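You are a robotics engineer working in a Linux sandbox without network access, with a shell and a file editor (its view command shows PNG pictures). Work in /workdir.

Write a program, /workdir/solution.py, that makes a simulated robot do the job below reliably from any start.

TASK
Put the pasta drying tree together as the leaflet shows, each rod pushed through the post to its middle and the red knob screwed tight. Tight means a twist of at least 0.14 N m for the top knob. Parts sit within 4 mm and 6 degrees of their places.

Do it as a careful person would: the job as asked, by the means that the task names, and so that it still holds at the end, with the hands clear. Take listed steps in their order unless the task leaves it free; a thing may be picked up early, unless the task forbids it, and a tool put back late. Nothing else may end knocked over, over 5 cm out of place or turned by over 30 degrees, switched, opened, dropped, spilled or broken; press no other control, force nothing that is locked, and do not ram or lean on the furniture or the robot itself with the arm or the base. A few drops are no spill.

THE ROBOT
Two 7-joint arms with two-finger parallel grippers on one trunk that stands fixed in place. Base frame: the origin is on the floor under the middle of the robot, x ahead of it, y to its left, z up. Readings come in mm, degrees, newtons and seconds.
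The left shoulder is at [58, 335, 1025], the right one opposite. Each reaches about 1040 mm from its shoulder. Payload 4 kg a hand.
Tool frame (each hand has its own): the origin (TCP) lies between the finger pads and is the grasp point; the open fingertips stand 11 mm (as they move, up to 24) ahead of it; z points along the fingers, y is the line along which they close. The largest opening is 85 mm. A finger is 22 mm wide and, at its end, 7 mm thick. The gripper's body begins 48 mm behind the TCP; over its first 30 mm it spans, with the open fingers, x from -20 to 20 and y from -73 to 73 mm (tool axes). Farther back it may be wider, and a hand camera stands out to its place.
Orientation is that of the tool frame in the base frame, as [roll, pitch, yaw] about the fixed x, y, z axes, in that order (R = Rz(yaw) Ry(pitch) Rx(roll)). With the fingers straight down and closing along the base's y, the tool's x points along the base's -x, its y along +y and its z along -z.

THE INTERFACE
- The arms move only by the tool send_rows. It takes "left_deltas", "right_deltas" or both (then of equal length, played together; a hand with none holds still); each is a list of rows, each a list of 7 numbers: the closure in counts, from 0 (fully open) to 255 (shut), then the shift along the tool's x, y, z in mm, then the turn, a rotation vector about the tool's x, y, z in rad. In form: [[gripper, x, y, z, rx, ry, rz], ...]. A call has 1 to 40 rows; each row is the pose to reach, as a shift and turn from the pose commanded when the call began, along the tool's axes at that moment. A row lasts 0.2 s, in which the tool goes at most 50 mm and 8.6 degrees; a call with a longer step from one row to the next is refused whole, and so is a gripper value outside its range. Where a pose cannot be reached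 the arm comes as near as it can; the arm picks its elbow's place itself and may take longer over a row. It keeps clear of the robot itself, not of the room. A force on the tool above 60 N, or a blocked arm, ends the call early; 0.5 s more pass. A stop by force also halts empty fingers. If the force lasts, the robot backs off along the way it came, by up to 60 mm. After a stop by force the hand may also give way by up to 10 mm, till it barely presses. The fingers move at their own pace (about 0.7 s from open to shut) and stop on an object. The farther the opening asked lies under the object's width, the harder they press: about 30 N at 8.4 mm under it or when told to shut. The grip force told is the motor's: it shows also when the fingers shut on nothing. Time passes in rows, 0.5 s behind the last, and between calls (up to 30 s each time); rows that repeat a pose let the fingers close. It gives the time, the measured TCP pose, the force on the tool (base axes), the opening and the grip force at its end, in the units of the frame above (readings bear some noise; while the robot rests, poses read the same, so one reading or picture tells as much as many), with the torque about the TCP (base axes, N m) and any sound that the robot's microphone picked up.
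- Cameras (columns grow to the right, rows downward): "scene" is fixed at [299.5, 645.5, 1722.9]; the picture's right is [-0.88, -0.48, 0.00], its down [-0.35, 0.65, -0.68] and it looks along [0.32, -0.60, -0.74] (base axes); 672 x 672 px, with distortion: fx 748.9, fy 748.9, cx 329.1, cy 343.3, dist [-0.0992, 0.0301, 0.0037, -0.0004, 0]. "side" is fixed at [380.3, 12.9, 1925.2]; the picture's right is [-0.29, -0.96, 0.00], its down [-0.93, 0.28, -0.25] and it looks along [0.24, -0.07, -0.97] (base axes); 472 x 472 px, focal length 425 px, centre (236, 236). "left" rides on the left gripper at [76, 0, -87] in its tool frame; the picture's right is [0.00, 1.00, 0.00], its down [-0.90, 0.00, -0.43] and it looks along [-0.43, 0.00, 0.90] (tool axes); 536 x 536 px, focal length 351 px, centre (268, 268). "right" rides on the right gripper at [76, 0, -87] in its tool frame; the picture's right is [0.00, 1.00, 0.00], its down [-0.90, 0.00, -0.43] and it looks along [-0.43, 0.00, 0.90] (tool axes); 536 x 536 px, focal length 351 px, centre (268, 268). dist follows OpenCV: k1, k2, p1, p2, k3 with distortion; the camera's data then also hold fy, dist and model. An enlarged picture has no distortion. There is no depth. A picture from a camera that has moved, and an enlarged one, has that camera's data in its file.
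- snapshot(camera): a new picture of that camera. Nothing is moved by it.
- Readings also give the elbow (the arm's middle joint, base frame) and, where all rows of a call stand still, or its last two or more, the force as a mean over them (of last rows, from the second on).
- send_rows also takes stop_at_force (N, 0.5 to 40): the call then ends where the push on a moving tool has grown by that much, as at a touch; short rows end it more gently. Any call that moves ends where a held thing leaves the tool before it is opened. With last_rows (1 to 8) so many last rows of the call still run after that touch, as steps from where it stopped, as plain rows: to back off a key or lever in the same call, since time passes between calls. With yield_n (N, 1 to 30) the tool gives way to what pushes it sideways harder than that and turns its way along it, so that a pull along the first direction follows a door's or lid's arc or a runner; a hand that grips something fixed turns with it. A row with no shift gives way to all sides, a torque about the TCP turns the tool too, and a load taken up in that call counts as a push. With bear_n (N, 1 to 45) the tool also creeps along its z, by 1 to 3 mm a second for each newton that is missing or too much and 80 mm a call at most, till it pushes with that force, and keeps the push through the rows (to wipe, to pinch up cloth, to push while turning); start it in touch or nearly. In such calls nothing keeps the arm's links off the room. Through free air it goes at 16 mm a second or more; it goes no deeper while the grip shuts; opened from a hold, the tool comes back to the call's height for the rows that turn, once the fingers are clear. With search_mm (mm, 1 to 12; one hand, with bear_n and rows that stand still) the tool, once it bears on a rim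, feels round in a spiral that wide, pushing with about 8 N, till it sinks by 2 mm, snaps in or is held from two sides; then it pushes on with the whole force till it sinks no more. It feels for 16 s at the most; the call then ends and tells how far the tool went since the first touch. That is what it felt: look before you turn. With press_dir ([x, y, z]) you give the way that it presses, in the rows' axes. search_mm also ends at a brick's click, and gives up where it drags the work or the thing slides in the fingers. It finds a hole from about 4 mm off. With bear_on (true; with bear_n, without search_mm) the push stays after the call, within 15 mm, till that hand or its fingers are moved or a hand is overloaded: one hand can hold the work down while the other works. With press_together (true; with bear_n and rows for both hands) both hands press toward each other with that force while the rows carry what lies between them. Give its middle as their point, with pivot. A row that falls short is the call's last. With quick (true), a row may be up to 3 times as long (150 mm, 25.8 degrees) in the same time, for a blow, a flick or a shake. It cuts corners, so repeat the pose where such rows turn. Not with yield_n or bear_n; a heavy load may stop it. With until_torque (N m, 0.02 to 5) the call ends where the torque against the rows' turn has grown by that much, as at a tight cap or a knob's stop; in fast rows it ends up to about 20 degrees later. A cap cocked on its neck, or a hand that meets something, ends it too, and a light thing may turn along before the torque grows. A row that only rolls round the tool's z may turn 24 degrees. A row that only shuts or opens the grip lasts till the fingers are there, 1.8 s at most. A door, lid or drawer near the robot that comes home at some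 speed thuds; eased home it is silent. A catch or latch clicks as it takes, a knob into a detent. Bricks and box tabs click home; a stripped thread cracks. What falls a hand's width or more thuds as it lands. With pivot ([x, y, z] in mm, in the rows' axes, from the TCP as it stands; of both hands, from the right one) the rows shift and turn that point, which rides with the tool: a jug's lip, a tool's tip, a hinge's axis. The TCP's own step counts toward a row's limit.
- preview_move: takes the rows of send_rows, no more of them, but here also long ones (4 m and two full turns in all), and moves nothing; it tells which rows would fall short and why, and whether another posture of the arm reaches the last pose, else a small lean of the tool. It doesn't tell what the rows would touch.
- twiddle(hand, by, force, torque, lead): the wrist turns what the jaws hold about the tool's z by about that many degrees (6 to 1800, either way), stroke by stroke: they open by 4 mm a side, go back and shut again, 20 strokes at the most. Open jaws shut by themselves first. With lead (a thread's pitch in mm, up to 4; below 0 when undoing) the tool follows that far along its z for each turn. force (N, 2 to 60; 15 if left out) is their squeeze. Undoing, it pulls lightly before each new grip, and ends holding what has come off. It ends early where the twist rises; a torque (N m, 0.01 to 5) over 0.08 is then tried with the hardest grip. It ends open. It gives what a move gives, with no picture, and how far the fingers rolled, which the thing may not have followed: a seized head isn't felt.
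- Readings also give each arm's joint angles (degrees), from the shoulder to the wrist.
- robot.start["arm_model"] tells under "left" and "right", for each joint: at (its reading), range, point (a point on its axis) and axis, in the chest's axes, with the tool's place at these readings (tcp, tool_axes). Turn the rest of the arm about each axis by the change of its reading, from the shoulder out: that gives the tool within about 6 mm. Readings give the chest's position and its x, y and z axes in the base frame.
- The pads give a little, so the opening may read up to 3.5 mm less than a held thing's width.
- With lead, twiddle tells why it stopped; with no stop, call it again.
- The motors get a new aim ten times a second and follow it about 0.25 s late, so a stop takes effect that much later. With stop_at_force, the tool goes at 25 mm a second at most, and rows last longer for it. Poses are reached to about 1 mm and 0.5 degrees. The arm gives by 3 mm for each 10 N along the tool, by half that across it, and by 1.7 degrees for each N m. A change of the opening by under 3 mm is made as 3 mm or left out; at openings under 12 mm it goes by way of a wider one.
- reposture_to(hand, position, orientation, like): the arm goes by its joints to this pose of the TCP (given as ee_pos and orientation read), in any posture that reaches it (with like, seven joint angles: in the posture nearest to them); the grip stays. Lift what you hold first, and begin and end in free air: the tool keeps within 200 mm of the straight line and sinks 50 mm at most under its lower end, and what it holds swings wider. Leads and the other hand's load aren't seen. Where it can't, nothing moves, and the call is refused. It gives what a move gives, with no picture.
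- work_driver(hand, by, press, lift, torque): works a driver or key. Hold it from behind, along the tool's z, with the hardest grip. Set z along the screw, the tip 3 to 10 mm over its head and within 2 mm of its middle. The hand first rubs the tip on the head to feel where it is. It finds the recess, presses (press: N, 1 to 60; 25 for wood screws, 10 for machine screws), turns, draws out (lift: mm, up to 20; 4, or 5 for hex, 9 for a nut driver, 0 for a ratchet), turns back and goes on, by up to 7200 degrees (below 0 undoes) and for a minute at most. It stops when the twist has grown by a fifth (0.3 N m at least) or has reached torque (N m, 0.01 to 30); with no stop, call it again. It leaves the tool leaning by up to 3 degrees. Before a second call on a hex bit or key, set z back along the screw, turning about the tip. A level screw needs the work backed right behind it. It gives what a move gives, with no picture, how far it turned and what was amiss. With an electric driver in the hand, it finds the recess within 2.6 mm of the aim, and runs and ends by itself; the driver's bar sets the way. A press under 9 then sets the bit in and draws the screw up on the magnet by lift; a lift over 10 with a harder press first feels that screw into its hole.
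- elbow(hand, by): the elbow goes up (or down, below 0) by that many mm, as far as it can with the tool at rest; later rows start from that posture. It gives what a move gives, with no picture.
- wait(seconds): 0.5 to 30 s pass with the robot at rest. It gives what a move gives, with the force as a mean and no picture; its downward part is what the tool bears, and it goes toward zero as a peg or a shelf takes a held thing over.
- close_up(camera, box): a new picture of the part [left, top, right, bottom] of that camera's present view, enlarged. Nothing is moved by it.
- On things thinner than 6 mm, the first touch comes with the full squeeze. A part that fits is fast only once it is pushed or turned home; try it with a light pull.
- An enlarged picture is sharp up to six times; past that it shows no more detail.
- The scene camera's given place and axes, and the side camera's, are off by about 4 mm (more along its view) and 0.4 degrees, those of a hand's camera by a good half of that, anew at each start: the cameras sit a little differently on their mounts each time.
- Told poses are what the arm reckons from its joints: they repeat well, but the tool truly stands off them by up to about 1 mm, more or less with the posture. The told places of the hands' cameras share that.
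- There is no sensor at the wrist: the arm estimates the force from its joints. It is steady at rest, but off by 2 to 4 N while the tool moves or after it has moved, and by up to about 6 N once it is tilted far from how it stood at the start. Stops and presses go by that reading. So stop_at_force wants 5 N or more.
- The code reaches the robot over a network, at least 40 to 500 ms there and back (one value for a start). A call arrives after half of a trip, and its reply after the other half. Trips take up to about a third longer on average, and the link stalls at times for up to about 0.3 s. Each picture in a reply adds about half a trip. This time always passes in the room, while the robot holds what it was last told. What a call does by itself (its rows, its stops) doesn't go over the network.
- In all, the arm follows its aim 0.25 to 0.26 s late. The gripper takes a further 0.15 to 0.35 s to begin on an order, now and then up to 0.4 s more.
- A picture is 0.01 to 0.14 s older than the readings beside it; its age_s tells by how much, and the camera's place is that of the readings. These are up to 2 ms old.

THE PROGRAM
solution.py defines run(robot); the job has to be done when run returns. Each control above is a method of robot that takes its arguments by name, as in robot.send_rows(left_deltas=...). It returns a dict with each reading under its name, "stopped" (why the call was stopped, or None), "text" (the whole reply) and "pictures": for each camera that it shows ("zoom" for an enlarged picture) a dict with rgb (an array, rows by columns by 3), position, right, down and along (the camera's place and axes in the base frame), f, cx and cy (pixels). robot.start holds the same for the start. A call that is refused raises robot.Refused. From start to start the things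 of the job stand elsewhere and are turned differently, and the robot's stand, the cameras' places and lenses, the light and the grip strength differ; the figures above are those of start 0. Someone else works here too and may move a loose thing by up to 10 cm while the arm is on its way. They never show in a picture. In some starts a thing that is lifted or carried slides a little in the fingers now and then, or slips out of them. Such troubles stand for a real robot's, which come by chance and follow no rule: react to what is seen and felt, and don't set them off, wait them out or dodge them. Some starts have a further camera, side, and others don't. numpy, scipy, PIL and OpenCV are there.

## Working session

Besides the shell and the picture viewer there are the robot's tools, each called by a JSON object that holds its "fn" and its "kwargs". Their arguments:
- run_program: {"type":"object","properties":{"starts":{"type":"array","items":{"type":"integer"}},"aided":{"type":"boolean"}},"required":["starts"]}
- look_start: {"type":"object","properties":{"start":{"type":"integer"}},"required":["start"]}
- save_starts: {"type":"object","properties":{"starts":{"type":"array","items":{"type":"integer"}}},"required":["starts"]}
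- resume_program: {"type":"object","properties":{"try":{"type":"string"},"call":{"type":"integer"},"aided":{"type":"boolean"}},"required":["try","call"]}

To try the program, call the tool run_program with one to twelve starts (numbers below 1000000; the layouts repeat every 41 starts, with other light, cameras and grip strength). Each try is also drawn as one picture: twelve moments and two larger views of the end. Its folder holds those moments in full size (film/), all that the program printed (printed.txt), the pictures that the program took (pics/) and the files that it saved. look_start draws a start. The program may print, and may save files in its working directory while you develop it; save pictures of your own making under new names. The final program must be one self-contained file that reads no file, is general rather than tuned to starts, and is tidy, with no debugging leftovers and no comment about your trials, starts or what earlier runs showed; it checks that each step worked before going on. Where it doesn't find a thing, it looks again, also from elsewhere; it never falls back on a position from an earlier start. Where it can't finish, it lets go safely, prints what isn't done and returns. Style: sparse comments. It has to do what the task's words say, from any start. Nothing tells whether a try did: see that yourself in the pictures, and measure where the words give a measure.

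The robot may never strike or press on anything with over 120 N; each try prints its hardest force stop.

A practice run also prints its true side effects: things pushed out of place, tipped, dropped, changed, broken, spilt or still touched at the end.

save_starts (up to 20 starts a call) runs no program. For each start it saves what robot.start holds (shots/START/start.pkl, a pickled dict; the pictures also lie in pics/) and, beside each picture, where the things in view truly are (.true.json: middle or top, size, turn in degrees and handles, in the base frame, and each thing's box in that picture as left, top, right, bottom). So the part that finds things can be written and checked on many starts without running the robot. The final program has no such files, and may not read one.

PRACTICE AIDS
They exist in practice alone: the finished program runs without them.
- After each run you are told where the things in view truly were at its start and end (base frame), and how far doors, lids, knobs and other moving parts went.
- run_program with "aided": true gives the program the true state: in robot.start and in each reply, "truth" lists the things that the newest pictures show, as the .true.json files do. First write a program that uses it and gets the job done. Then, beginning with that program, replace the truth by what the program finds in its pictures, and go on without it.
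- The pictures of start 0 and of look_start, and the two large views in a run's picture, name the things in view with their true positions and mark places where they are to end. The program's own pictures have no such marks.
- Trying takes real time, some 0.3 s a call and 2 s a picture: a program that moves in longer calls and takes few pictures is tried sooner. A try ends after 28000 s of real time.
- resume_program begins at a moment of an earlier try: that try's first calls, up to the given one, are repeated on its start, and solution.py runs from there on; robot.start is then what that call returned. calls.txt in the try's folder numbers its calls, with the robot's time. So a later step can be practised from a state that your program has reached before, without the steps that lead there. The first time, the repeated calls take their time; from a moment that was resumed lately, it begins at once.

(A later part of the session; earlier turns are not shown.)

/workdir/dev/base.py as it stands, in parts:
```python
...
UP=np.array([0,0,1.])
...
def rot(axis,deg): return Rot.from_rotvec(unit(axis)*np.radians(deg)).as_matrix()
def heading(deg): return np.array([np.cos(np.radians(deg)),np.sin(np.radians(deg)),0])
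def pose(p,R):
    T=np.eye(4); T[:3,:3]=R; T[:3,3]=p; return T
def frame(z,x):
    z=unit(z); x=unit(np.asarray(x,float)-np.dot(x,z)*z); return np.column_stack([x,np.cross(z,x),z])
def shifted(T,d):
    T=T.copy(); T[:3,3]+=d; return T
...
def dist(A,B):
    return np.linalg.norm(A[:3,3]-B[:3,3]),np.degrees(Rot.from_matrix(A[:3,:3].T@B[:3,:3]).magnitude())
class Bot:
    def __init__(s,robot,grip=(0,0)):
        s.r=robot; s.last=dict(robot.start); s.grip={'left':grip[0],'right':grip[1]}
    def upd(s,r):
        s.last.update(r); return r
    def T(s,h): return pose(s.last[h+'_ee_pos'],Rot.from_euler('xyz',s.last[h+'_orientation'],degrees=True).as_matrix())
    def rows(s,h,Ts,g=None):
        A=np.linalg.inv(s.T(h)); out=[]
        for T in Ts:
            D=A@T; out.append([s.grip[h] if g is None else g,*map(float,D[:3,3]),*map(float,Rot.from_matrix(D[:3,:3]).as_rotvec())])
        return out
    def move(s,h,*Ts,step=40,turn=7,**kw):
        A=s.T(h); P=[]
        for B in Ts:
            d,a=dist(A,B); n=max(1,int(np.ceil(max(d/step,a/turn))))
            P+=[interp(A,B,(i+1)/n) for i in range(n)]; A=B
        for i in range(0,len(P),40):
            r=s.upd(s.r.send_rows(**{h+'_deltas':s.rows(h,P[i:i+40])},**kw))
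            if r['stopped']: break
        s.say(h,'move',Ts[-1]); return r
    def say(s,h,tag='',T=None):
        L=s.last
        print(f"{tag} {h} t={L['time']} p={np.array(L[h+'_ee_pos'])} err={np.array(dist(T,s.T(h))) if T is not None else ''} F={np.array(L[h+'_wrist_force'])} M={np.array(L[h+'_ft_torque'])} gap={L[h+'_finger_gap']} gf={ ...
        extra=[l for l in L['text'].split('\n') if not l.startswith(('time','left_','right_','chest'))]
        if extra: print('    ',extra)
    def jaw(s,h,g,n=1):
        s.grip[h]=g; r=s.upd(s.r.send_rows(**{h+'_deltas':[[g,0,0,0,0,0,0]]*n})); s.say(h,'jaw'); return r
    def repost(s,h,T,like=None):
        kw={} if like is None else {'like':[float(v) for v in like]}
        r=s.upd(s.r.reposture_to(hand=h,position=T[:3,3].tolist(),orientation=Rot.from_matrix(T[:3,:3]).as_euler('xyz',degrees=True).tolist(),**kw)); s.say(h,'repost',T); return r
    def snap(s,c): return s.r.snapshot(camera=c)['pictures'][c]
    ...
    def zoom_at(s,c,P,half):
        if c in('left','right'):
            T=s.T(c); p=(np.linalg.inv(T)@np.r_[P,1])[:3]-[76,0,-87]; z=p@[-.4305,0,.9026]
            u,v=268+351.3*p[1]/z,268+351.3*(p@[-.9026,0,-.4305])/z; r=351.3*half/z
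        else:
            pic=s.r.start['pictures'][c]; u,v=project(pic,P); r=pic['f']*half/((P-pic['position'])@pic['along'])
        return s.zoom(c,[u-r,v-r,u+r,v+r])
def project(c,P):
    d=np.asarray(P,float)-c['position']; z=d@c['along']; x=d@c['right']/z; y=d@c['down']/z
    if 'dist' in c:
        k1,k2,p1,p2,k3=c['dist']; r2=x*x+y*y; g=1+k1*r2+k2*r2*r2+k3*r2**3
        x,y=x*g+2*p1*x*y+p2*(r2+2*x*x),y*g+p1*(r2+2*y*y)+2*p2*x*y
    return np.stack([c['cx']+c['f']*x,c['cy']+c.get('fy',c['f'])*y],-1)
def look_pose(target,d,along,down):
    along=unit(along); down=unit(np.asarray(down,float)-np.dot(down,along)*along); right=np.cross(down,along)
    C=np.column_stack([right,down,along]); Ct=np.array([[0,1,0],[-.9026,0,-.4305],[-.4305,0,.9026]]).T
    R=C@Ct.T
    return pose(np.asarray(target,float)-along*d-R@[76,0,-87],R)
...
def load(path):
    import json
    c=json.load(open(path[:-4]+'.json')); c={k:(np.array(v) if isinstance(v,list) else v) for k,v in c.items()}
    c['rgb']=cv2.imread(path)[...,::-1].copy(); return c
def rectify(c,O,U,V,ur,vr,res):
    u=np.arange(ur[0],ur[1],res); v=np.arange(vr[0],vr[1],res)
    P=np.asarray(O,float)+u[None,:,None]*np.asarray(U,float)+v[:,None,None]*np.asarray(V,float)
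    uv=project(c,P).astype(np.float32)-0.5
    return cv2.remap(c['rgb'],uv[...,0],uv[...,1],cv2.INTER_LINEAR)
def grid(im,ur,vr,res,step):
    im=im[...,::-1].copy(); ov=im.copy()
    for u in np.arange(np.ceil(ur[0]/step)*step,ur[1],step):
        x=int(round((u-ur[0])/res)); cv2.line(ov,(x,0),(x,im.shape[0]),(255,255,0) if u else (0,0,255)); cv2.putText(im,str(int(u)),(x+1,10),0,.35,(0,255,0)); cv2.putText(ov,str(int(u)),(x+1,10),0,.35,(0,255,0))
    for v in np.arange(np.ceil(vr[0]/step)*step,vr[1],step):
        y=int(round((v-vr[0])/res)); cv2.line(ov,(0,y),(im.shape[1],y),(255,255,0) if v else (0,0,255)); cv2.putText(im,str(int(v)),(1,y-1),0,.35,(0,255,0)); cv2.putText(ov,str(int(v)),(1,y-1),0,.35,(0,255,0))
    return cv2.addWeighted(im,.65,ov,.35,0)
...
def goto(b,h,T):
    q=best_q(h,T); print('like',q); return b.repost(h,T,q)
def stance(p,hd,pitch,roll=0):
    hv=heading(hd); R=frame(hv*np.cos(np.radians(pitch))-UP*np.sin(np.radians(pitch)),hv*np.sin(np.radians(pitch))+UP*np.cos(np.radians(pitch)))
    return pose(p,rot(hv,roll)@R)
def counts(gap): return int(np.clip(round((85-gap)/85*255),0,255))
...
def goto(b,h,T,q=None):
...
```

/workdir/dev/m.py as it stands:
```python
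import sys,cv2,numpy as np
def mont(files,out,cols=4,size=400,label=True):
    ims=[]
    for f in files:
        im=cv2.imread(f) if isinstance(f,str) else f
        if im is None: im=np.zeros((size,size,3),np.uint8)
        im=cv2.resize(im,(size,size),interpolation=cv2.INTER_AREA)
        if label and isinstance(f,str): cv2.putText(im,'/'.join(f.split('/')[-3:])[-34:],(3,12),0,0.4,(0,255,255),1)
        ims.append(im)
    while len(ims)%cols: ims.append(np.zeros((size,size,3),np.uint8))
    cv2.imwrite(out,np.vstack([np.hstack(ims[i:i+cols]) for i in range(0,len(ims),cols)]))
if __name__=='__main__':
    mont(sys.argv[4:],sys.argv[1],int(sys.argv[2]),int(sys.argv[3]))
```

```bash
cd /workdir; sed -i "s/extra=\[l for l in L\['text'\].split('\\\\n') if not l.startswith(('time','left_','right_','chest'))\]/extra=[l for l in L['text'].split('\\\\n') if not l.startswith(('time','left_','right_','chest','left joints','right joints'))]/" dev/base.py; grep -v "joints allow" runs/008_start0/printed.txt | head -24 | cut -c1-260; ls runs/008_start0/pics/*.png | grep -v 000_; python3 dev/m.py pics/a.png 3 536 $(ls runs/008_start0/pics/*.png | grep -v 000_ | tail -7) runs/008_start0/film/11*
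```

```text
like [ 29.1   35.23  15.99  76.37  -9.75  69.73 -12.52] lowest 950.0000000000002
repost left t=3.8 p=[557.  407.2 999.6] err=[0.38 0.12] F=[-1.  -1.1  0. ] M=[ 0.13 -0.02  0.02] gap=85.3 gf=0.1 q=[  5  29  22  78 -10  75 -72] stop=None
repost left t=7.6 p=[559.6 149.3 949.5] err=[0.95 0.3 ] F=[0.8 0.  0.9] M=[ 0.14  0.14 -0.05] gap=85.3 gf=0.1 q=[ 28  35  15  77  -9  69 -13] stop=None
[[   0.      1.      0.    560.  ]
 [  -0.15    0.      0.99 -135.53]
 [   0.99    0.      0.15 1053.14]
 [   0.      0.      0.      1.  ]]
every row is in reach
repost right t=11.8 p=[ 560.2 -135.  1053.4] err=[0.62 0.22] F=[-0.6 -1.  -1.1] M=[-0.06  0.14 -0.13] gap=85.3 gf=0.2 q=[  8  30 -15  66  -2  81  70] stop=None
repost right t=13.4 p=[ 560.2 -135.7 1053. ] err=[0.3  0.22] F=[-1.4 -0.6 -0.4] M=[ 0.08 -0.02 -0.11] gap=85.3 gf=0.0 q=[ -8  30 -22  76 -20  72  86] stop=None
repost right t=15.0 p=[ 559.9 -135.1 1053.4] err=[0.51 0.  ] F=[-1.2 -1.1  1.3] M=[ 0.23  0.2  -0.15] gap=85.3 gf=0.1 q=[-24  35 -31  83 -36  68 102] stop=None
repost right t=16.4 p=[ 559.8 -135.5 1052.7] err=[0.49 0.14] F=[-0.9 -1.   3.6] M=[-0.24  0.17 -0.23] gap=85.3 gf=0.0 q=[-38  48 -47  89 -42  64 114] stop=None
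repost right t=17.8 p=[ 559.5 -135.5 1053.2] err=[0.5 0.1] F=[-0.9 -1.2  2.8] M=[-0.02  0.38 -0.08] gap=85.3 gf=0.1 q=[-42  63 -54  92 -50  64 127] stop=None
repost right t=19.3 p=[ 559.4 -135.1 1053.4] err=[0.78 0.14] F=[-0.2 -0.2  4.2] M=[-0.34  0.11 -0.25] gap=85.3 gf=0.1 q=[-36  62 -40  92 -64  77 139] stop=None
move right t=20.1 p=[ 560.9 -135.9 1052.6] err=[1.12 0.15] F=[-0.8 -0.6  3.4] M=[-0.16  0.34 -0.41] gap=85.3 gf=0.1 q=[-36  63 -40  92 -63  77 139] stop=None
jaw left t=21.4 p=[559.9 149.8 949.8] err= F=[-0.7 -1.1  1.2] M=[ 0.23 -0.03  0.  ] gap=65.2 gf=0.1 q=[ 28  35  15  77  -9  69 -13] stop=None
jaw left t=22.6 p=[559.9 149.8 949.8] err= F=[-0.7 -1.2  1.3] M=[ 0.25 -0.03  0.01] gap=52.4 gf=0.1 q=[ 28  35  15  77  -9  69 -13] stop=None
jaw left t=23.8 p=[559.9 149.8 949.8] err= F=[-0.7 -1.2  1.3] M=[ 0.24 -0.04  0.  ] gap=41.2 gf=0.1 q=[ 28  35  15  77  -9  69 -13] stop=None
jaw left t=24.9 p=[559.9 149.8 949.8] err= F=[-1.  -1.1  1.3] M=[ 0.22 -0.07  0.  ] gap=31.2 gf=0.1 q=[ 28  35  15  77  -9  69 -13] stop=None
jaw left t=25.9 p=[559.9 149.8 949.8] err= F=[-0.8 -1.1  1.3] M=[ 0.22 -0.04  0.01] gap=25.2 gf=0.0 q=[ 28  35  15  77  -9  69 -13] stop=None
jaw left t=27.0 p=[559.9 149.8 949.8] err= F=[-0.8 -1.1  1.3] M=[ 0.22 -0.04  0.  ] gap=18.3 gf=0.0 q=[ 28  35  15  77  -9  69 -13] stop=None
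jaw left t=28.2 p=[559.9 149.8 949.8] err= F=[-0.6 -1.   1.4] M=[ 0.22 -0.01  0.  ] gap=13.2 gf=0.1 q=[ 28  35  15  77  -9  69 -13] stop=None
runs/008_start0/pics/014_right.png
runs/008_start0/pics/015_zoom.png
runs/008_start0/pics/027_zoom.png
runs/008_start0/pics/028_left.png
runs/008_start0/pics/030_zoom.png
runs/008_start0/pics/033_zoom.png
runs/008_start0/pics/037_right.png
runs/008_start0/pics/038_zoom.png
```

View /workdir/pics/a.png

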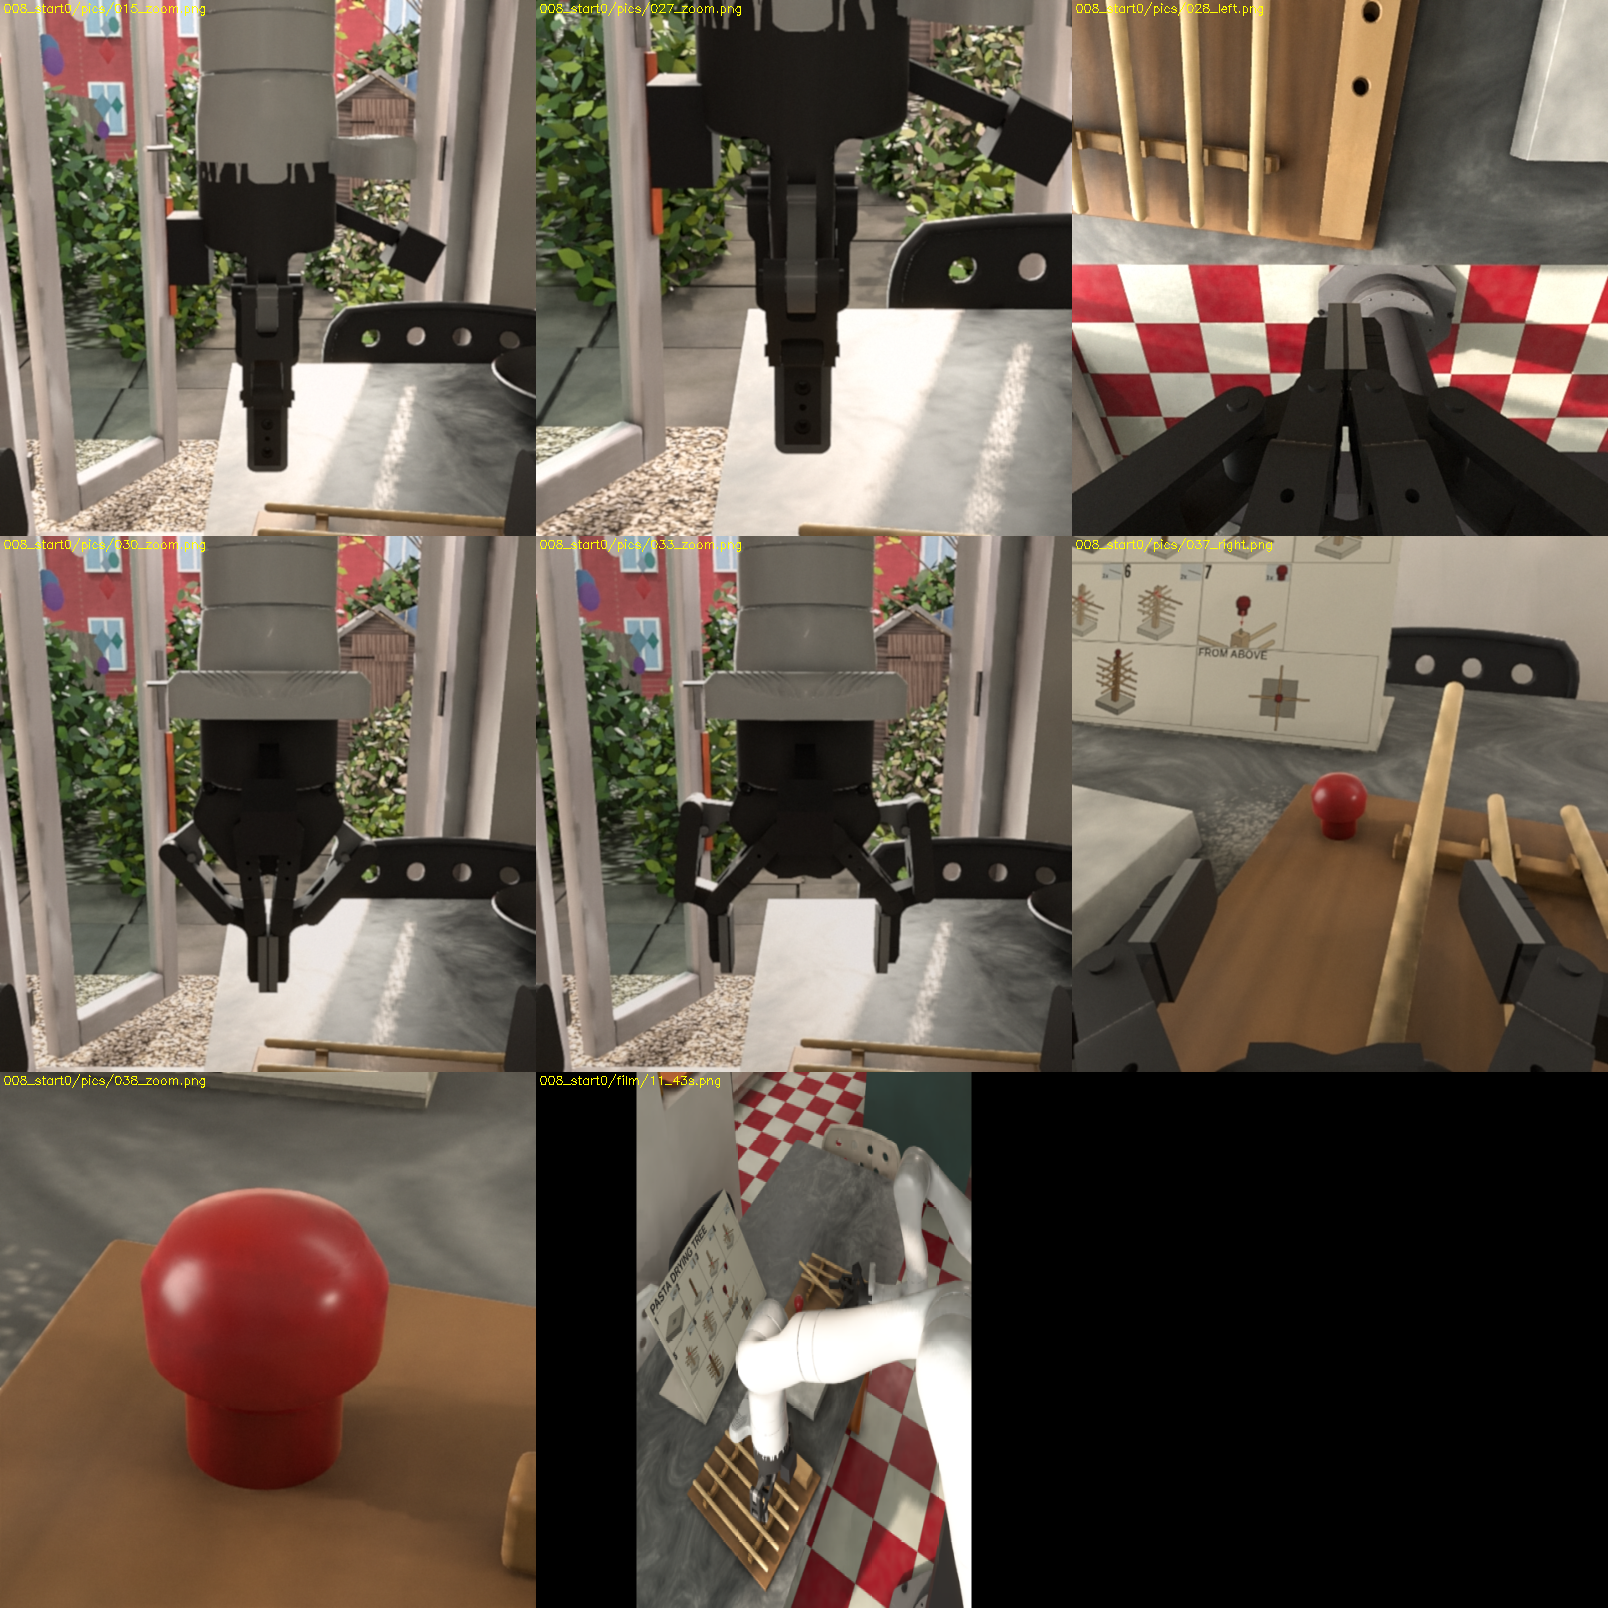

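```bash
cd /workdir; cat > dev/t3.py <<'E'
import sys; sys.path.insert(0,'dev')
from base import *
ims=[]
for n in ('015','030','033'):
    c=load(f'runs/008_start0/pics/{n}_zoom.png'); ur=(-80,115) if n=='015' else (-85,85); vr=(-230,35)
    ims.append(grid(cv2.convertScaleAbs(rectify(c,[560,150,950],[1,0,0],[0,0,-1],ur,vr,.4),alpha=1.8),ur,vr,.4,20))
c=load('runs/008_start0/pics/038_zoom.png'); d=np.array([788,-235,770])-c['position']; print(d, np.degrees(np.arctan2(d[2],np.hypot(*d[:2]))))
a=np.hstack(ims); cv2.imwrite('pics/a.png',a)
# knob profile by silhouette
im=c['rgb'].astype(float); m=((im[...,0]>2.2*im[...,1])&(im[...,0]>30)).astype(np.uint8)
cs,_=cv2.findContours(m,cv2.RETR_EXTERNAL,cv2.CHAIN_APPROX_NONE); cs=max(cs,key=len); m=np.zeros_like(m); cv2.drawContours(m,[cs],-1,1,-1)
def fits(C,z,r):
    t=np.linspace(0,6.28,90); uv=project(c,np.stack([C[0]+r*np.cos(t),C[1]+r*np.sin(t),0*t+z],-1)).astype(int); return m[uv[:,1],uv[:,0]].all()
def rmax(C,z):
    r=0
    while fits(C,z,r+.1): r+=.1
    return r
best=max(((x,y) for x in np.arange(782,796,.5) for y in np.arange(-240,-230,.25)),key=lambda C:sum(fits(C,z,r) for z in (750.2,) for r in np.arange(9,12,.1))+sum(fits(C,776,r) for r in np.arange(16,19,.2)))
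print(best,[(z-750,round(rmax(best,z),1)) for z in range(750,794,2)])
E
python3 dev/t3.py
```

```text
[ 182.8   55.8 -129.5] -34.12001236873697
(np.float64(792.5), np.float64(-233.5)) [(0, 11.9), (2, 11.9), (4, 12.0), (6, 12.0), (8, 12.3), (10, 13.3), (12, 14.3), (14, 16.0), (16, 17.6), (18, 17.8), (20, 17.9), (22, 18.0), (24, 18.1), (26, 18.2), (28, 17.6), (30, 16.3), (32, 14.3), (34, 11.3), (36, 8.1), (38, 4.6), (40, 1.5), (42, 0)]
```

View /workdir/pics/a.png

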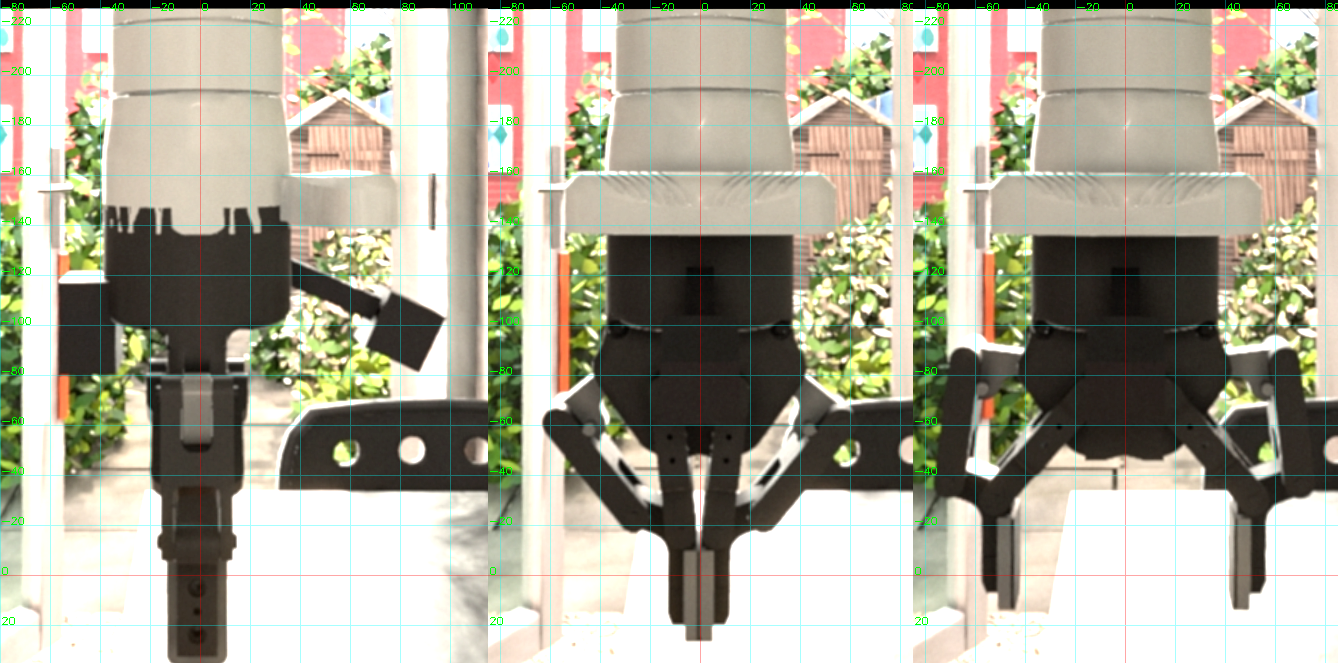

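```bash
cd /workdir; cat > solution.py <<'E'
import sys,os; sys.path.insert(0,'/workdir/dev')
from base import *
def run(robot):
    b=Bot(robot)
    u=heading(-7.6); P0=np.array([670,135,766.])-130.3*heading(-7)+1.0*heading(83)
    G=stance(P0+120*u+[0,0,11],-7.6,90)
    b.grip['left']=counts(58)
    goto(b,'left',shifted(G,[0,0,150]))
    b.move('left',shifted(G,[0,0,40])); b.snap('left'); b.move('left',G,step=15); b.move('left',G)
    b.jaw('left',255); b.snap('left')
    Tg=b.T('left'); post=pose(P0,frame(u,-UP)); H=np.linalg.inv(Tg)@post; print(H)
    b.move('left',shifted(G,[0,0,130]),step=30)
    F=np.array([675.7,-66,745])
    def at(dz): return pose(F+[0,0,dz],frame(UP,heading(-1)))@np.linalg.inv(H)
    b.move('left',at(80),step=30,turn=6)
    b.move('left',at(32),step=15); b.move('left',at(32))
    goto(b,'right',look_pose(F+[0,0,60],330,heading(70)-.5*UP,-UP))
    b.snap('right'); b.zoom_at('right',F+[0,0,30],45); b.snap('left')
    for dz in (27,24,21,17,12,7,3,0,-2):
        b.move('left',at(dz),step=1,stop_at_force=10)
    b.zoom_at('right',F+[0,0,30],45)
    b.jaw('left',0)
    b.move('left',shifted(b.T('left'),-120*heading(-1)))
    b.snap('left'); b.snap('right')
E
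```

```text
(no output)
```

{"fn": "run_program", "kwargs": {"starts": [0], "aided": true}}

```text
start 0: the program ran to its end; ended at 47 s after 31 calls; force stops 0; side effects: none; picture: runs/009_start0/film.png
truly, at the start (base frame, mm): marble foot middle [676.0, -66.0, 755.0], turned 89.0 degrees; drilled post middle [670.0, 135.0, 766.0], turned -97.0 degrees; drying rod middle [696.0, 336.0, 769.0], turned -97.0 degrees; drying rod middle [690.0, 292.0, 769.0], turned -97.0 degrees; drying rod middle [684.0, 247.0, 769.0], turned -97.0 degrees; drying rod middle [678.0, 202.0, 769.0], turned -97.0 degrees; drying rod middle [691.0, -425.0, 769.0], turned -90.0 degrees; drying rod middle [690.0, -380.0, 769.0], turned -90.0 degrees; drying rod middle [690.0, -335.0, 769.0], turned -90.0 degrees; drying rod middle [690.0, -290.0, 769.0], turned -90.0 degrees; top knob middle [788.0, -235.0, 770.0], turned 163.0 degrees; rod board middle [690.0, -320.0, 755.0], turned -90.0 degrees
truly, at the end (base frame, mm): marble foot middle [676.0, -66.0, 755.0], turned 89.0 degrees; drilled post middle [676.0, -67.0, 877.0], turned -91.0 degrees; drying rod middle [696.0, 336.0, 769.0], turned -97.0 degrees; drying rod middle [690.0, 292.0, 769.0], turned -97.0 degrees; drying rod middle [684.0, 247.0, 769.0], turned -97.0 degrees; drying rod middle [678.0, 202.0, 769.0], turned -97.0 degrees; drying rod middle [691.0, -425.0, 769.0], turned -90.0 degrees; drying rod middle [690.0, -380.0, 769.0], turned -90.0 degrees; drying rod middle [690.0, -335.0, 769.0], turned -90.0 degrees; drying rod middle [690.0, -290.0, 769.0], turned -90.0 degrees; top knob middle [788.0, -235.0, 770.0], turned 163.0 degrees; rod board middle [690.0, -320.0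, 755.0], turned -90.0 degrees; post board middle [682.0, 232.0, 755.0], turned -97.0 degrees
 t=19.3 p=[666.2 -64.3 944.8] err=[2.09 0.11] F=[ 3.  -1.7  0.6] M=[0.4  0.46 0.22] gap=32.1 gf=30.0 q=[ 94  96  85  98 -39  -7 -58] stop=None
move left t=20.7 p=[664.6 -66.8 897.2] err=[0.96 0.24] F=[ 0.5 -0.7 -0.6] M=[0.43 0.36 0.28] gap=32.1 gf=30.0 q=[ 94 105  87  96 -44  -4 -61] stop=None
move left t=22.2 p=[664.8 -65.9 897.6] err=[0.44 0.23] F=[ 1.5  0.1 -0.8] M=[0.41 0.24 0.05] gap=32.1 gf=29.7 q=[ 94 104  87  96 -44  -4 -61] stop=None
like [-59.03  85.86 -56.43  93.04 -37.22  48.34 136.54] lowest 874.9727870259705
repost right t=24.8 p=[ 490.9 -204.8  949. ] err=[0.42 0.19] F=[-1.8 -0.9  1.7] M=[-0.06  0.16 -0.27] gap=85.3 gf=0.1 q=[-46  62 -66  88  -1  67 138] stop=None
repost right t=27.3 p=[ 604.5 -262.8  875.1] err=[0.52 0.28] F=[-1.1 -0.2  4.3] M=[-0.37  0.29 -0.24] gap=85.3 gf=0.0 q=[-59  88 -57  91 -35  48 136] stop=None
move left t=29.3 p=[664.9 -65.9 892.1] err=[0.07 0.5 ] F=[ 1.4 -1.1 -0.4] M=[0.35 0.38 0.32] gap=32.1 gf=29.8 q=[ 94 105  86  96 -44  -4 -62] stop=None
move left t=30.5 p=[665.3 -66.4 888.5] err=[0.93 0.32] F=[ 2.2 -0.1 -0.4] M=[0.26 0.4  0.27] gap=32.1 gf=29.7 q=[ 94 106  87  95 -45  -3 -62] stop=None
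move left t=31.7 p=[664.6 -65.7 887.1] err=[0.99 0.2 ] F=[ 1.9 -2.2  2.5] M=[0.34 0.77 0.45] gap=32.1 gf=29.4 q=[ 94 106  87  96 -45  -3 -62] stop=None
move left t=33.2 p=[665.  -65.8 882.8] err=[0.64 0.34] F=[ 2.4 -0.1  1.3] M=[0.42 0.58 0.08] gap=32.1 gf=29.9 q=[ 94 107  87  95 -46  -3 -62] stop=None
move left t=35.0 p=[664.5 -65.7 876.6] err=[0.72 0.11] F=[ 1.1 -1.6  0.2] M=[0.52 0.44 0.42] gap=32.1 gf=29.9 q=[ 94 108  87  95 -46  -2 -62] stop=None
move left t=36.5 p=[665.5 -66.2 872.3] err=[0.69 0.22] F=[ 1.7 -1.2  4. ] M=[0.4  0.98 0.53] gap=32.1 gf=29.2 q=[ 94 108  87  94 -46  -2 -63] stop=None
move left t=38.1 p=[664.7 -65.9 867.3] err=[0.9  0.11] F=[2.4 0.6 1.7] M=[0.52 0.67 0.26] gap=32.1 gf=29.7 q=[ 94 110  88  94 -47  -1 -63] stop=None
move left t=39.3 p=[664.6 -66.1 866.4] err=[1.28 0.11] F=[1.2 0.2 2.6] M=[0.46 0.58 0.09] gap=32.1 gf=30.0 q=[ 94 110  88  94 -47  -1 -63] stop=None
move left t=40.6 p=[664.6 -66.3 866.3] err=[3.17 0.13] F=[ 2.1 -0.5  7.1] M=[0.52 0.5  0.23] gap=32.1 gf=29.6 q=[ 94 110  88  94 -47  -1 -63] stop=None
jaw left t=43.1 p=[664.6 -66.4 866.3] err= F=[ 1.3 -1.2  1.9] M=[0.35 0.36 0.21] gap=85.3 gf=0.0 q=[ 94 110  88  94 -47  -1 -64] stop=None
move left t=47.0 p=[544.3 -63.8 863.4] err=[2.96 0.11] F=[ 1.3 -1.4  2.4] M=[0.35 0.32 0.19] gap=85.3 gf=0.0 q=[102  86  54 106 -85 -36 -10] stop=None
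```

```bash
cd /workdir; head -18 runs/009_start0/printed.txt | cut -c1-200; python3 dev/m.py pics/a.png 4 400 $(ls runs/009_start0/pics/*.png | grep -v 000_ | tail -8)
```

```text
like [22.84 50.35 12.35 50.85 -9.63 79.6  -5.53] lowest 927.0
repost left t=4.0 p=[609.8 422.7 995.8] err=[0.69 0.29] F=[-1.7  0.1  1.6] M=[-0.02 -0.15  0.07] gap=85.3 gf=0.1 q=[  1  37  19  65 -10  80 -69] stop=None
repost left t=8.0 p=[659.8 135.6 926.6] err=[0.57 0.32] F=[-0.8 -0.4  0.7] M=[0.14 0.15 0.21] gap=85.3 gf=0.1 q=[ 23  50  13  51 -10  80  -5] stop=None
move left t=9.3 p=[659.6 135.5 817.8] err=[0.95 0.33] F=[-1.  -2.1  0. ] M=[ 0.34 -0.02  0.01] gap=58.4 gf=0.1 q=[ 23  56  11  60 -11  65  -4] stop=None
move left t=10.5 p=[659.2 136.1 776.5] err=[0.74 0.32] F=[-1.4 -3.6  2.2] M=[ 0.42 -0.14  0.14] gap=58.4 gf=0.0 q=[ 23  58  11  62 -11  60  -4] stop=None
move left t=11.3 p=[660.4 135.8 777.4] err=[0.8 0.3] F=[-1.2 -1.6  2.8] M=[ 0.14 -0.1   0.01] gap=58.4 gf=0.1 q=[ 23  59  11  62 -11  60  -4] stop=None
jaw left t=13.2 p=[659.9 135.9 776.8] err= F=[-1.1 -2.1  1.3] M=[ 0.24 -0.14  0.08] gap=32.1 gf=29.7 q=[ 23  59  11  62 -11  60  -4] stop=None
[[  -0.      0.01    1.   -120.17]
 [  -0.     -1.      0.01   -0.71]
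 [   1.     -0.      0.     10.8 ]
 [   0.      0.      0.      1.  ]]
move left t=14.8 p=[659.4 136.1 907.2] err=[0.41 0.32] F=[ 0.4 -1.5 -0.4] M=[ 0.02  0.18 -0.06] gap=32.1 gf=29.8 q=[22 51 11 54 -9 77 -5] stop=None
move left t=19.3 p=[666.2 -64.3 944.8] err=[2.09 0.11] F=[ 3.  -1.7  0.6] M=[0.4  0.46 0.22] gap=32.1 gf=30.0 q=[ 94  96  85  98 -39  -7 -58] stop=None
move left t=20.7 p=[664.6 -66.8 897.2] err=[0.96 0.24] F=[ 0.5 -0.7 -0.6] M=[0.43 0.36 0.28] gap=32.1 gf=30.0 q=[ 94 105  87  96 -44  -4 -61] stop=None
move left t=22.2 p=[664.8 -65.9 897.6] err=[0.44 0.23] F=[ 1.5  0.1 -0.8] M=[0.41 0.24 0.05] gap=32.1 gf=29.7 q=[ 94 104  87  96 -44  -4 -61] stop=None
like [-59.03  85.86 -56.43  93.04 -37.22  48.34 136.54] lowest 874.9727870259705
repost right t=24.8 p=[ 490.9 -204.8  949. ] err=[0.42 0.19] F=[-1.8 -0.9  1.7] M=[-0.06  0.16 -0.27] gap=85.3 gf=0.1 q=[-46  62 -66  88  -1  67 138] stop=None
repost right t=27.3 p=[ 604.5 -262.8  875.1] err=[0.52 0.28] F=[-1.1 -0.2  4.3] M=[-0.37  0.29 -0.24] gap=85.3 gf=0.0 q=[-59  88 -57  91 -35  48 136] stop=None
```

View /workdir/pics/a.png

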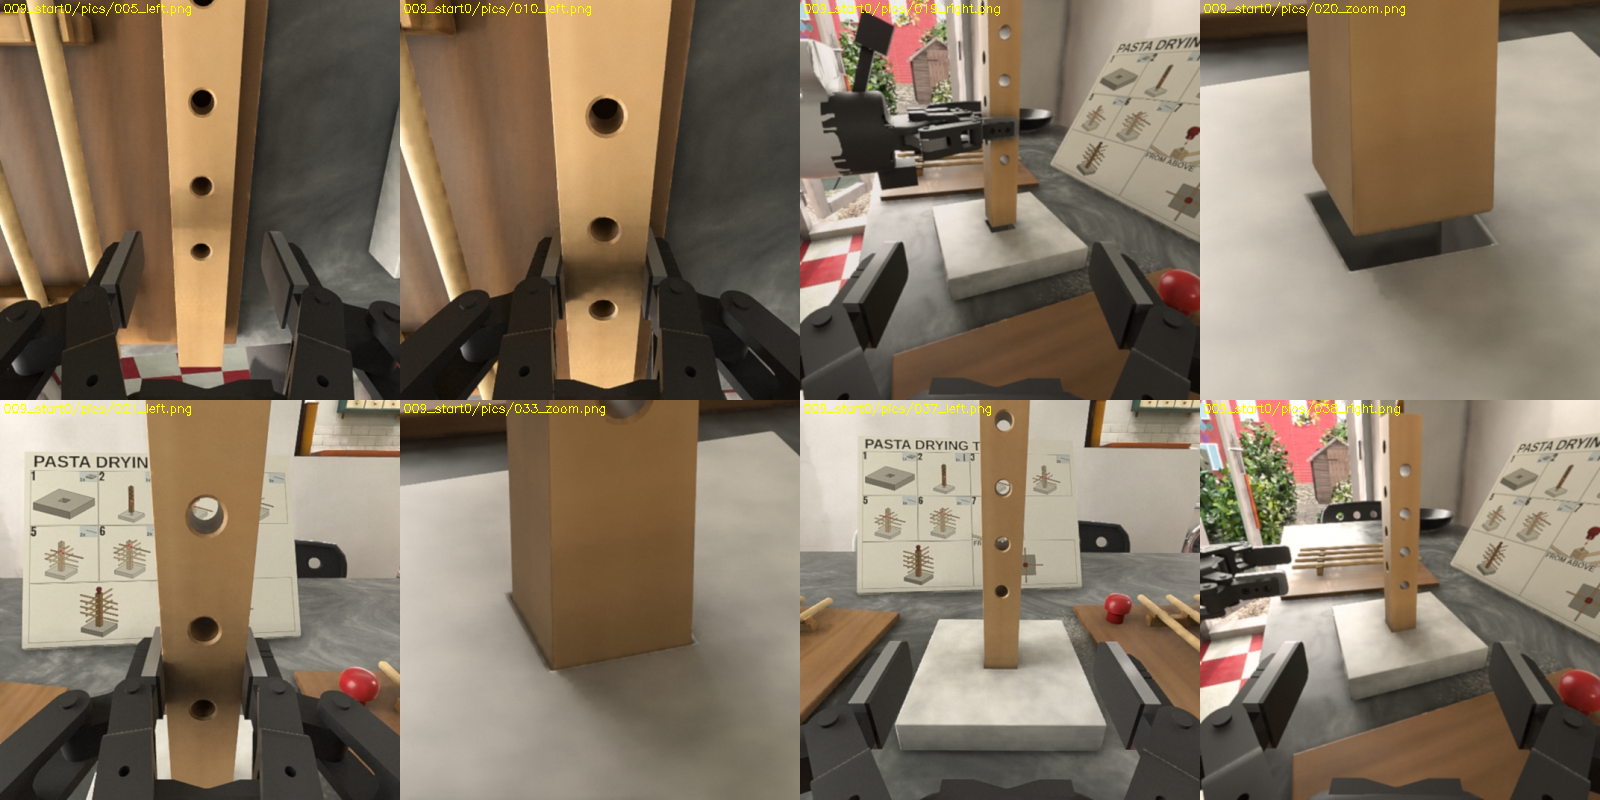

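```bash
cd /workdir; python3 - <<'E'
s=open('dev/base.py').read()
s=s.replace("s.grip={'left':grip[0],'right':grip[1]}","s.grip={'left':grip[0],'right':grip[1]}; s.cmd={h:s.T(h) for h in('left','right')}")
s=s.replace("A=np.linalg.inv(s.T(h)); out=[]","A=np.linalg.inv(s.cmd[h]); out=[]")
s=s.replace("A=s.T(h); P=[]","A=s.cmd[h]; P=[]")
s=s.replace("            if r['stopped']: break","            s.cmd[h]=s.T(h) if r['stopped'] else P[i:i+40][-1]\n            if r['stopped']: break")
s=s.replace("s.say(h,'repost',T); return r","s.cmd[h]=T; s.say(h,'repost',T); return r\n    def wait(s,h,t): s.upd(s.r.wait(seconds=t)); s.say(h,'wait',s.cmd[h])")
s=s.replace("err={np.array(dist(T,s.T(h))) if T is not None else ''}","err={np.r_[s.T(h)[:3,3]-T[:3,3],np.degrees(Rot.from_matrix(s.T(h)[:3,:3]@T[:3,:3].T).as_rotvec())].round(1).tolist() if T is not None else ''}")
s=s.replace("p={np.array(L[h+'_ee_pos'])}","p={L[h+'_ee_pos']}").replace("F={np.array(L[h+'_wrist_force'])} M={np.array(L[h+'_ft_torque'])}","F={L[h+'_wrist_force']} M={L[h+'_ft_torque']}").replace("q={np.round(L[h+'_joint angles']).astype(int)} stop={L['stopped']}\")","q={np.round(L[h+'_joint angles']).astype(int).tolist()} {L['stopped'] or ''}\".replace(', ',','))")
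s=s.replace("{tag} {h} t=","{tag} {h[0]} t=")
open('dev/base.py','w').write(s)
E
tail -4 runs/009_start0/calls.txt
cat > solution.py <<'E'
import sys,os; sys.path.insert(0,'/workdir/dev')
from base import *
def run(robot):
    b=Bot(robot)
    C=np.array([676,-66.5,746]); th=89; hv=heading(th)
    b.move('left',shifted(b.T('left'),[-60,0,0]))
    goto(b,'left',look_pose(C+[0,0,90]-30*hv,300,heading(-1)-.45*UP,-UP))
    b.move('right',shifted(b.T('right'),[0,-50,80]))
    b.grip['right']=counts(30)
    R0=np.array([690.3,-290,769]); G=stance(R0-[45,0,0],0,38); G=shifted(G,-10*G[:3,2])
    goto(b,'right',shifted(G,[0,0,100]))
    b.move('right',shifted(G,[0,0,30])); b.wait('right',1); b.wait('right',2)
    b.move('right',G,step=15); b.wait('right',1); b.wait('right',1);
    b.jaw('right',255); b.snap('right')
    H=np.linalg.inv(b.T('right'))@pose(R0,np.eye(3))
    b.move('right',shifted(G,[0,0,70]),step=30)
    def at(d,dz=0,dy=0): return pose(C+[0,0,90+dz]-d*hv+dy*heading(th+90),rot(UP,th))@np.linalg.inv(H)
    b.move('right',at(190),step=30,turn=6)
    b.move('right',at(162),step=10); b.wait('right',1); b.wait('right',2)
    b.snap('right'); b.snap('left'); b.zoom_at('left',C+[0,0,90]-20*hv,40); b.zoom_at('right',C+[0,0,90]-20*hv,30)
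    for d in (157,153,148,140,130,120,100,60,30,0):
        r=b.move('right',at(d),step=2,stop_at_force=6)
        if r['stopped']: break
    b.snap('right'); b.snap('left')
    b.jaw('right',counts(30))
    b.move('right',shifted(b.cmd['right'],[0,0,40]),shifted(b.cmd['right'],[0,0,40]-150*hv))
    b.snap('right'); b.snap('left')
E
```

```text
28 43.1 s send_rows
29 47.0 s send_rows
30 47.1 s snapshot
31 47.2 s snapshot
```

{"fn": "resume_program", "kwargs": {"try": "009_start0", "call": 29, "aided": true}}

```text
start 0: the program crashed; ended at 78 s after 22 calls; force stops 0; side effects: none; picture: runs/010_start0/film.png
truly, at the start (base frame, mm): marble foot middle [676.0, -66.0, 755.0], turned 89.0 degrees; drilled post middle [670.0, 135.0, 766.0], turned -97.0 degrees; drying rod middle [696.0, 336.0, 769.0], turned -97.0 degrees; drying rod middle [690.0, 292.0, 769.0], turned -97.0 degrees; drying rod middle [684.0, 247.0, 769.0], turned -97.0 degrees; drying rod middle [678.0, 202.0, 769.0], turned -97.0 degrees; drying rod middle [691.0, -425.0, 769.0], turned -90.0 degrees; drying rod middle [690.0, -380.0, 769.0], turned -90.0 degrees; drying rod middle [690.0, -335.0, 769.0], turned -90.0 degrees; drying rod middle [690.0, -290.0, 769.0], turned -90.0 degrees; top knob middle [788.0, -235.0, 770.0], turned 163.0 degrees; rod board middle [690.0, -320.0, 755.0], turned -90.0 degrees
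truly, at the end (base frame, mm): marble foot middle [676.0, -66.0, 755.0], turned 89.0 degrees; drilled post middle [676.0, -67.0, 877.0], turned -91.0 degrees; drying rod middle [696.0, 336.0, 769.0], turned -97.0 degrees; drying rod middle [690.0, 292.0, 769.0], turned -97.0 degrees; drying rod middle [684.0, 247.0, 769.0], turned -97.0 degrees; drying rod middle [678.0, 202.0, 769.0], turned -97.0 degrees; drying rod middle [691.0, -425.0, 769.0], turned -90.0 degrees; drying rod middle [690.0, -380.0, 769.0], turned -90.0 degrees; drying rod middle [690.0, -335.0, 769.0], turned -90.0 degrees; drying rod middle [686.0, -290.0, 769.0], turned -90.0 degrees; top knob middle [788.0, -235.0, 770.0], turned 163.0 degrees; rod board middle [690.0, -320.0, 755.0], turned -90.0 degrees; post board middle [682.0, 232.0, 755.0], turned -97.0 degrees; leaflet middle [1008.0, -14.0, 873.0], turned -86.0 degrees
1,0.1,0.0] F=[-1.5,-0.5,0.9] M=[-0.13,-0.14,-0.06] gap=30.0 gf=0.0 q=[-20,61,-37,126,-22,-60,38] 
wait r t=67.2 p=[637.7,-289.9,775.2] err=[0.3,0.1,0.0,-0.1,0.2,0.0] F=[-1.6,-0.1,0.7] M=[-0.16,-0.17,-0.1] gap=30.0 gf=0.1 q=[-20,61,-37,126,-22,-60,38] 
jaw r t=68.6 p=[637.7,-289.9,775.2] err= F=[-1.4,-0.3,0.9] M=[-0.15,-0.11,-0.08] gap=9.9 gf=30.0 q=[-20,61,-37,126,-22,-60,38] 
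move r t=69.8 p=[637.5,-290.0,844.8] err=[0.1,0.0,-0.4,-0.1,0.2,0.0] F=[-0.8,-0.1,0.3] M=[-0.18,-0.07,-0.15] gap=3.6 gf=1.7 q=[-21,49,-40,127,-30,-50,40] 
move r t=70.3 p=[637.3,-290.2,844.7] err=[-34.4,18.9,2.5,-0.0,-0.0,-88.6] F=[-0.5,0.3,0.5] M=[-0.45,-0.02,-0.18] gap=0.0 gf=23.9 q=[-22,49,-40,127,-29,-50,40] stopped in row 1 (right hand): the held thing left the tool; the commanded pose is now the measured one
     ['stopped in row 1 (right hand): the held thing left the tool; the commanded pose is now the measured one']
move r t=73.6 p=[672.5,-281.4,842.8] err=[0.3,-0.3,0.6,-0.0,-0.1,0.3] F=[-0.1,-1.3,1.2] M=[0.06,0.18,-0.12] gap=0.0 gf=23.9 q=[-40,82,-73,58,21,71,89] 
wait r t=75.1 p=[672.1,-281.4,842.6] err=[-0.1,-0.3,0.4,-0.0,-0.1,0.1] F=[-0.3,-0.6,0.4] M=[0.14,0.13,-0.08] gap=0.0 gf=24.8 q=[-41,82,-73,59,21,71,89] 
wait r t=77.7 p=[672.0,-281.3,842.6] err=[-0.2,-0.2,0.4,-0.0,-0.1,0.1] F=[-0.5,-0.6,0.5] M=[0.13,0.12,-0.11] gap=0.0 gf=23.9 q=[-41,82,-73,59,21,71,89] 
Traceback (most recent call last):
  File "solution.py", line 20, in run
    b.snap('right'); b.snap('left'); b.zoom_at('left',C+[0,0,90]-20*hv,40); b.zoom_at('right',C+[0,0,90]-20*hv,30)
                                                                            ~~~~~~~~~^^^^^^^^^^^^^^^^^^^^^^^^^^^^^
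  File "/workdir/dev/base.py", line 61, in zoom_at
    return s.zoom(c,[u-r,v-r,u+r,v+r])
           ~~~~~~^^^^^^^^^^^^^^^^^^^^^
  File "/workdir/dev/base.py", line 54, in zoom
    def zoom(s,c,box): return s.r.close_up(camera=c,box=[float(v) for v in box])['pictures']['zoom']
                              ~~~~~~~~~~~~^^^^^^^^^^^^^^^^^^^^^^^^^^^^^^^^^^^^^^
Refused: -26.512754247637822 is not a number from 0 to 536
```

```bash
cd /workdir; head -16 runs/010_start0/printed.txt | cut -c1-200; cat runs/010_start0/calls.txt | tail -24 | tr '\n' ';'; python3 dev/m.py pics/a.png 3 536 $(ls runs/010_start0/pics/*.png | grep -v 000_ | tail -4| head -3)
```

```text
move l t=48.6 p=[485.3,-64.2,863.3] err=[1.0,-0.4,-0.2,0.0,-0.0,0.1] F=[0.9,-1.6,2.5] M=[0.52,0.61,0.3] gap=85.3 gf=0.1 q=[102,78,41,110,-88,-50,-5] 
like [ 99.92  75.95  38.92 103.88 -90.21 -53.67   3.26] lowest 870.9746403993836
repost l t=49.7 p=[490.8,-93.5,885.1] err=[0.2,-0.2,0.0,-0.3,0.1,-0.0] F=[1.0,-1.1,1.1] M=[0.44,0.43,0.13] gap=85.3 gf=0.0 q=[101,75,40,105,-90,-53,3] 
move r t=50.9 p=[603.6,-313.1,955.5] err=[-0.6,-0.3,0.5,-0.2,0.1,0.0] F=[-0.6,-0.5,2.8] M=[-0.24,0.29,-0.27] gap=85.3 gf=0.2 q=[-63,78,-59,90,-36,56,127] 
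like [-24.58  44.38 -45.21 127.54 -36.37 -47.64  45.05] lowest 806.9988159351425
repost r t=54.2 p=[634.8,-233.7,815.4] err=[-0.3,-0.3,-0.3,0.2,-0.1,0.1] F=[-0.1,0.6,0.4] M=[-0.18,0.1,-0.2] gap=85.3 gf=0.0 q=[-43,63,-51,107,-42,5,93] 
repost r t=57.5 p=[637.5,-290.0,875.6] err=[0.1,0.0,0.4,-0.1,-0.0,0.0] F=[-1.0,1.4,-0.2] M=[-0.37,-0.11,-0.37] gap=85.3 gf=0.0 q=[-23,44,-42,127,-34,-46,42] 
move r t=59.0 p=[636.9,-289.8,805.2] err=[-0.5,0.2,0.0,-0.1,0.2,0.0] F=[-0.3,-0.4,2.6] M=[-0.23,0.24,-0.04] gap=30.0 gf=0.1 q=[-20,56,-38,127,-25,-56,38] 
wait r t=60.5 p=[636.9,-289.8,805.3] err=[-0.5,0.2,0.1,-0.1,0.2,0.0] F=[-0.6,-0.4,2.6] M=[-0.23,0.21,-0.03] gap=30.0 gf=0.0 q=[-20,56,-38,127,-25,-56,38] 
wait r t=63.1 p=[636.9,-289.8,805.3] err=[-0.5,0.2,0.1,-0.1,0.2,0.0] F=[-0.5,-0.3,2.3] M=[-0.23,0.19,-0.04] gap=30.0 gf=0.1 q=[-20,56,-38,127,-25,-56,38] 
move r t=64.1 p=[637.9,-289.8,775.2] err=[0.5,0.2,0.0,-0.1,0.1,0.0] F=[-1.6,-0.1,1.0] M=[-0.16,-0.13,-0.11] gap=30.0 gf=0.0 q=[-20,61,-37,126,-22,-60,38] 
wait r t=65.7 p=[637.7,-289.9,775.3] err=[0.3,0.1,0.1,-0.1,0.1,0.0] F=[-1.5,-0.5,0.9] M=[-0.13,-0.14,-0.06] gap=30.0 gf=0.0 q=[-20,61,-37,126,-22,-60,38] 
wait r t=67.2 p=[637.7,-289.9,775.2] err=[0.3,0.1,0.0,-0.1,0.2,0.0] F=[-1.6,-0.1,0.7] M=[-0.16,-0.17,-0.1] gap=30.0 gf=0.1 q=[-20,61,-37,126,-22,-60,38] 
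jaw r t=68.6 p=[637.7,-289.9,775.2] err= F=[-1.4,-0.3,0.9] M=[-0.15,-0.11,-0.08] gap=9.9 gf=30.0 q=[-20,61,-37,126,-22,-60,38] 
move r t=69.8 p=[637.5,-290.0,844.8] err=[0.1,0.0,-0.4,-0.1,0.2,0.0] F=[-0.8,-0.1,0.3] M=[-0.18,-0.07,-0.15] gap=3.6 gf=1.7 q=[-21,49,-40,127,-30,-50,40] 
move r t=70.3 p=[637.3,-290.2,844.7] err=[-34.4,18.9,2.5,-0.0,-0.0,-88.6] F=[-0.5,0.3,0.5] M=[-0.45,-0.02,-0.18] gap=0.0 gf=23.9 q=[-22,49,-40,127,-29,-50,40] stopped in row 1 (right hand): the held t
27 40.7 s close_up;28 43.1 s send_rows;29 47.0 s send_rows;30 48.6 s send_rows;31 49.7 s reposture_to;32 50.9 s send_rows;33 54.2 s reposture_to;34 57.5 s reposture_to;35 59.0 s send_rows;36 60.5 s wait;37 63.1 s wait;38 64.1 s send_rows;39 65.7 s wait;40 67.2 s wait;41 68.6 s send_rows;42 68.6 s snapshot;43 69.8 s send_rows;44 70.3 s send_rows;45 73.6 s send_rows;46 75.1 s wait;47 77.7 s wait;48 77.7 s snapshot;49 77.8 s snapshot;50 77.9 s close_up;
```

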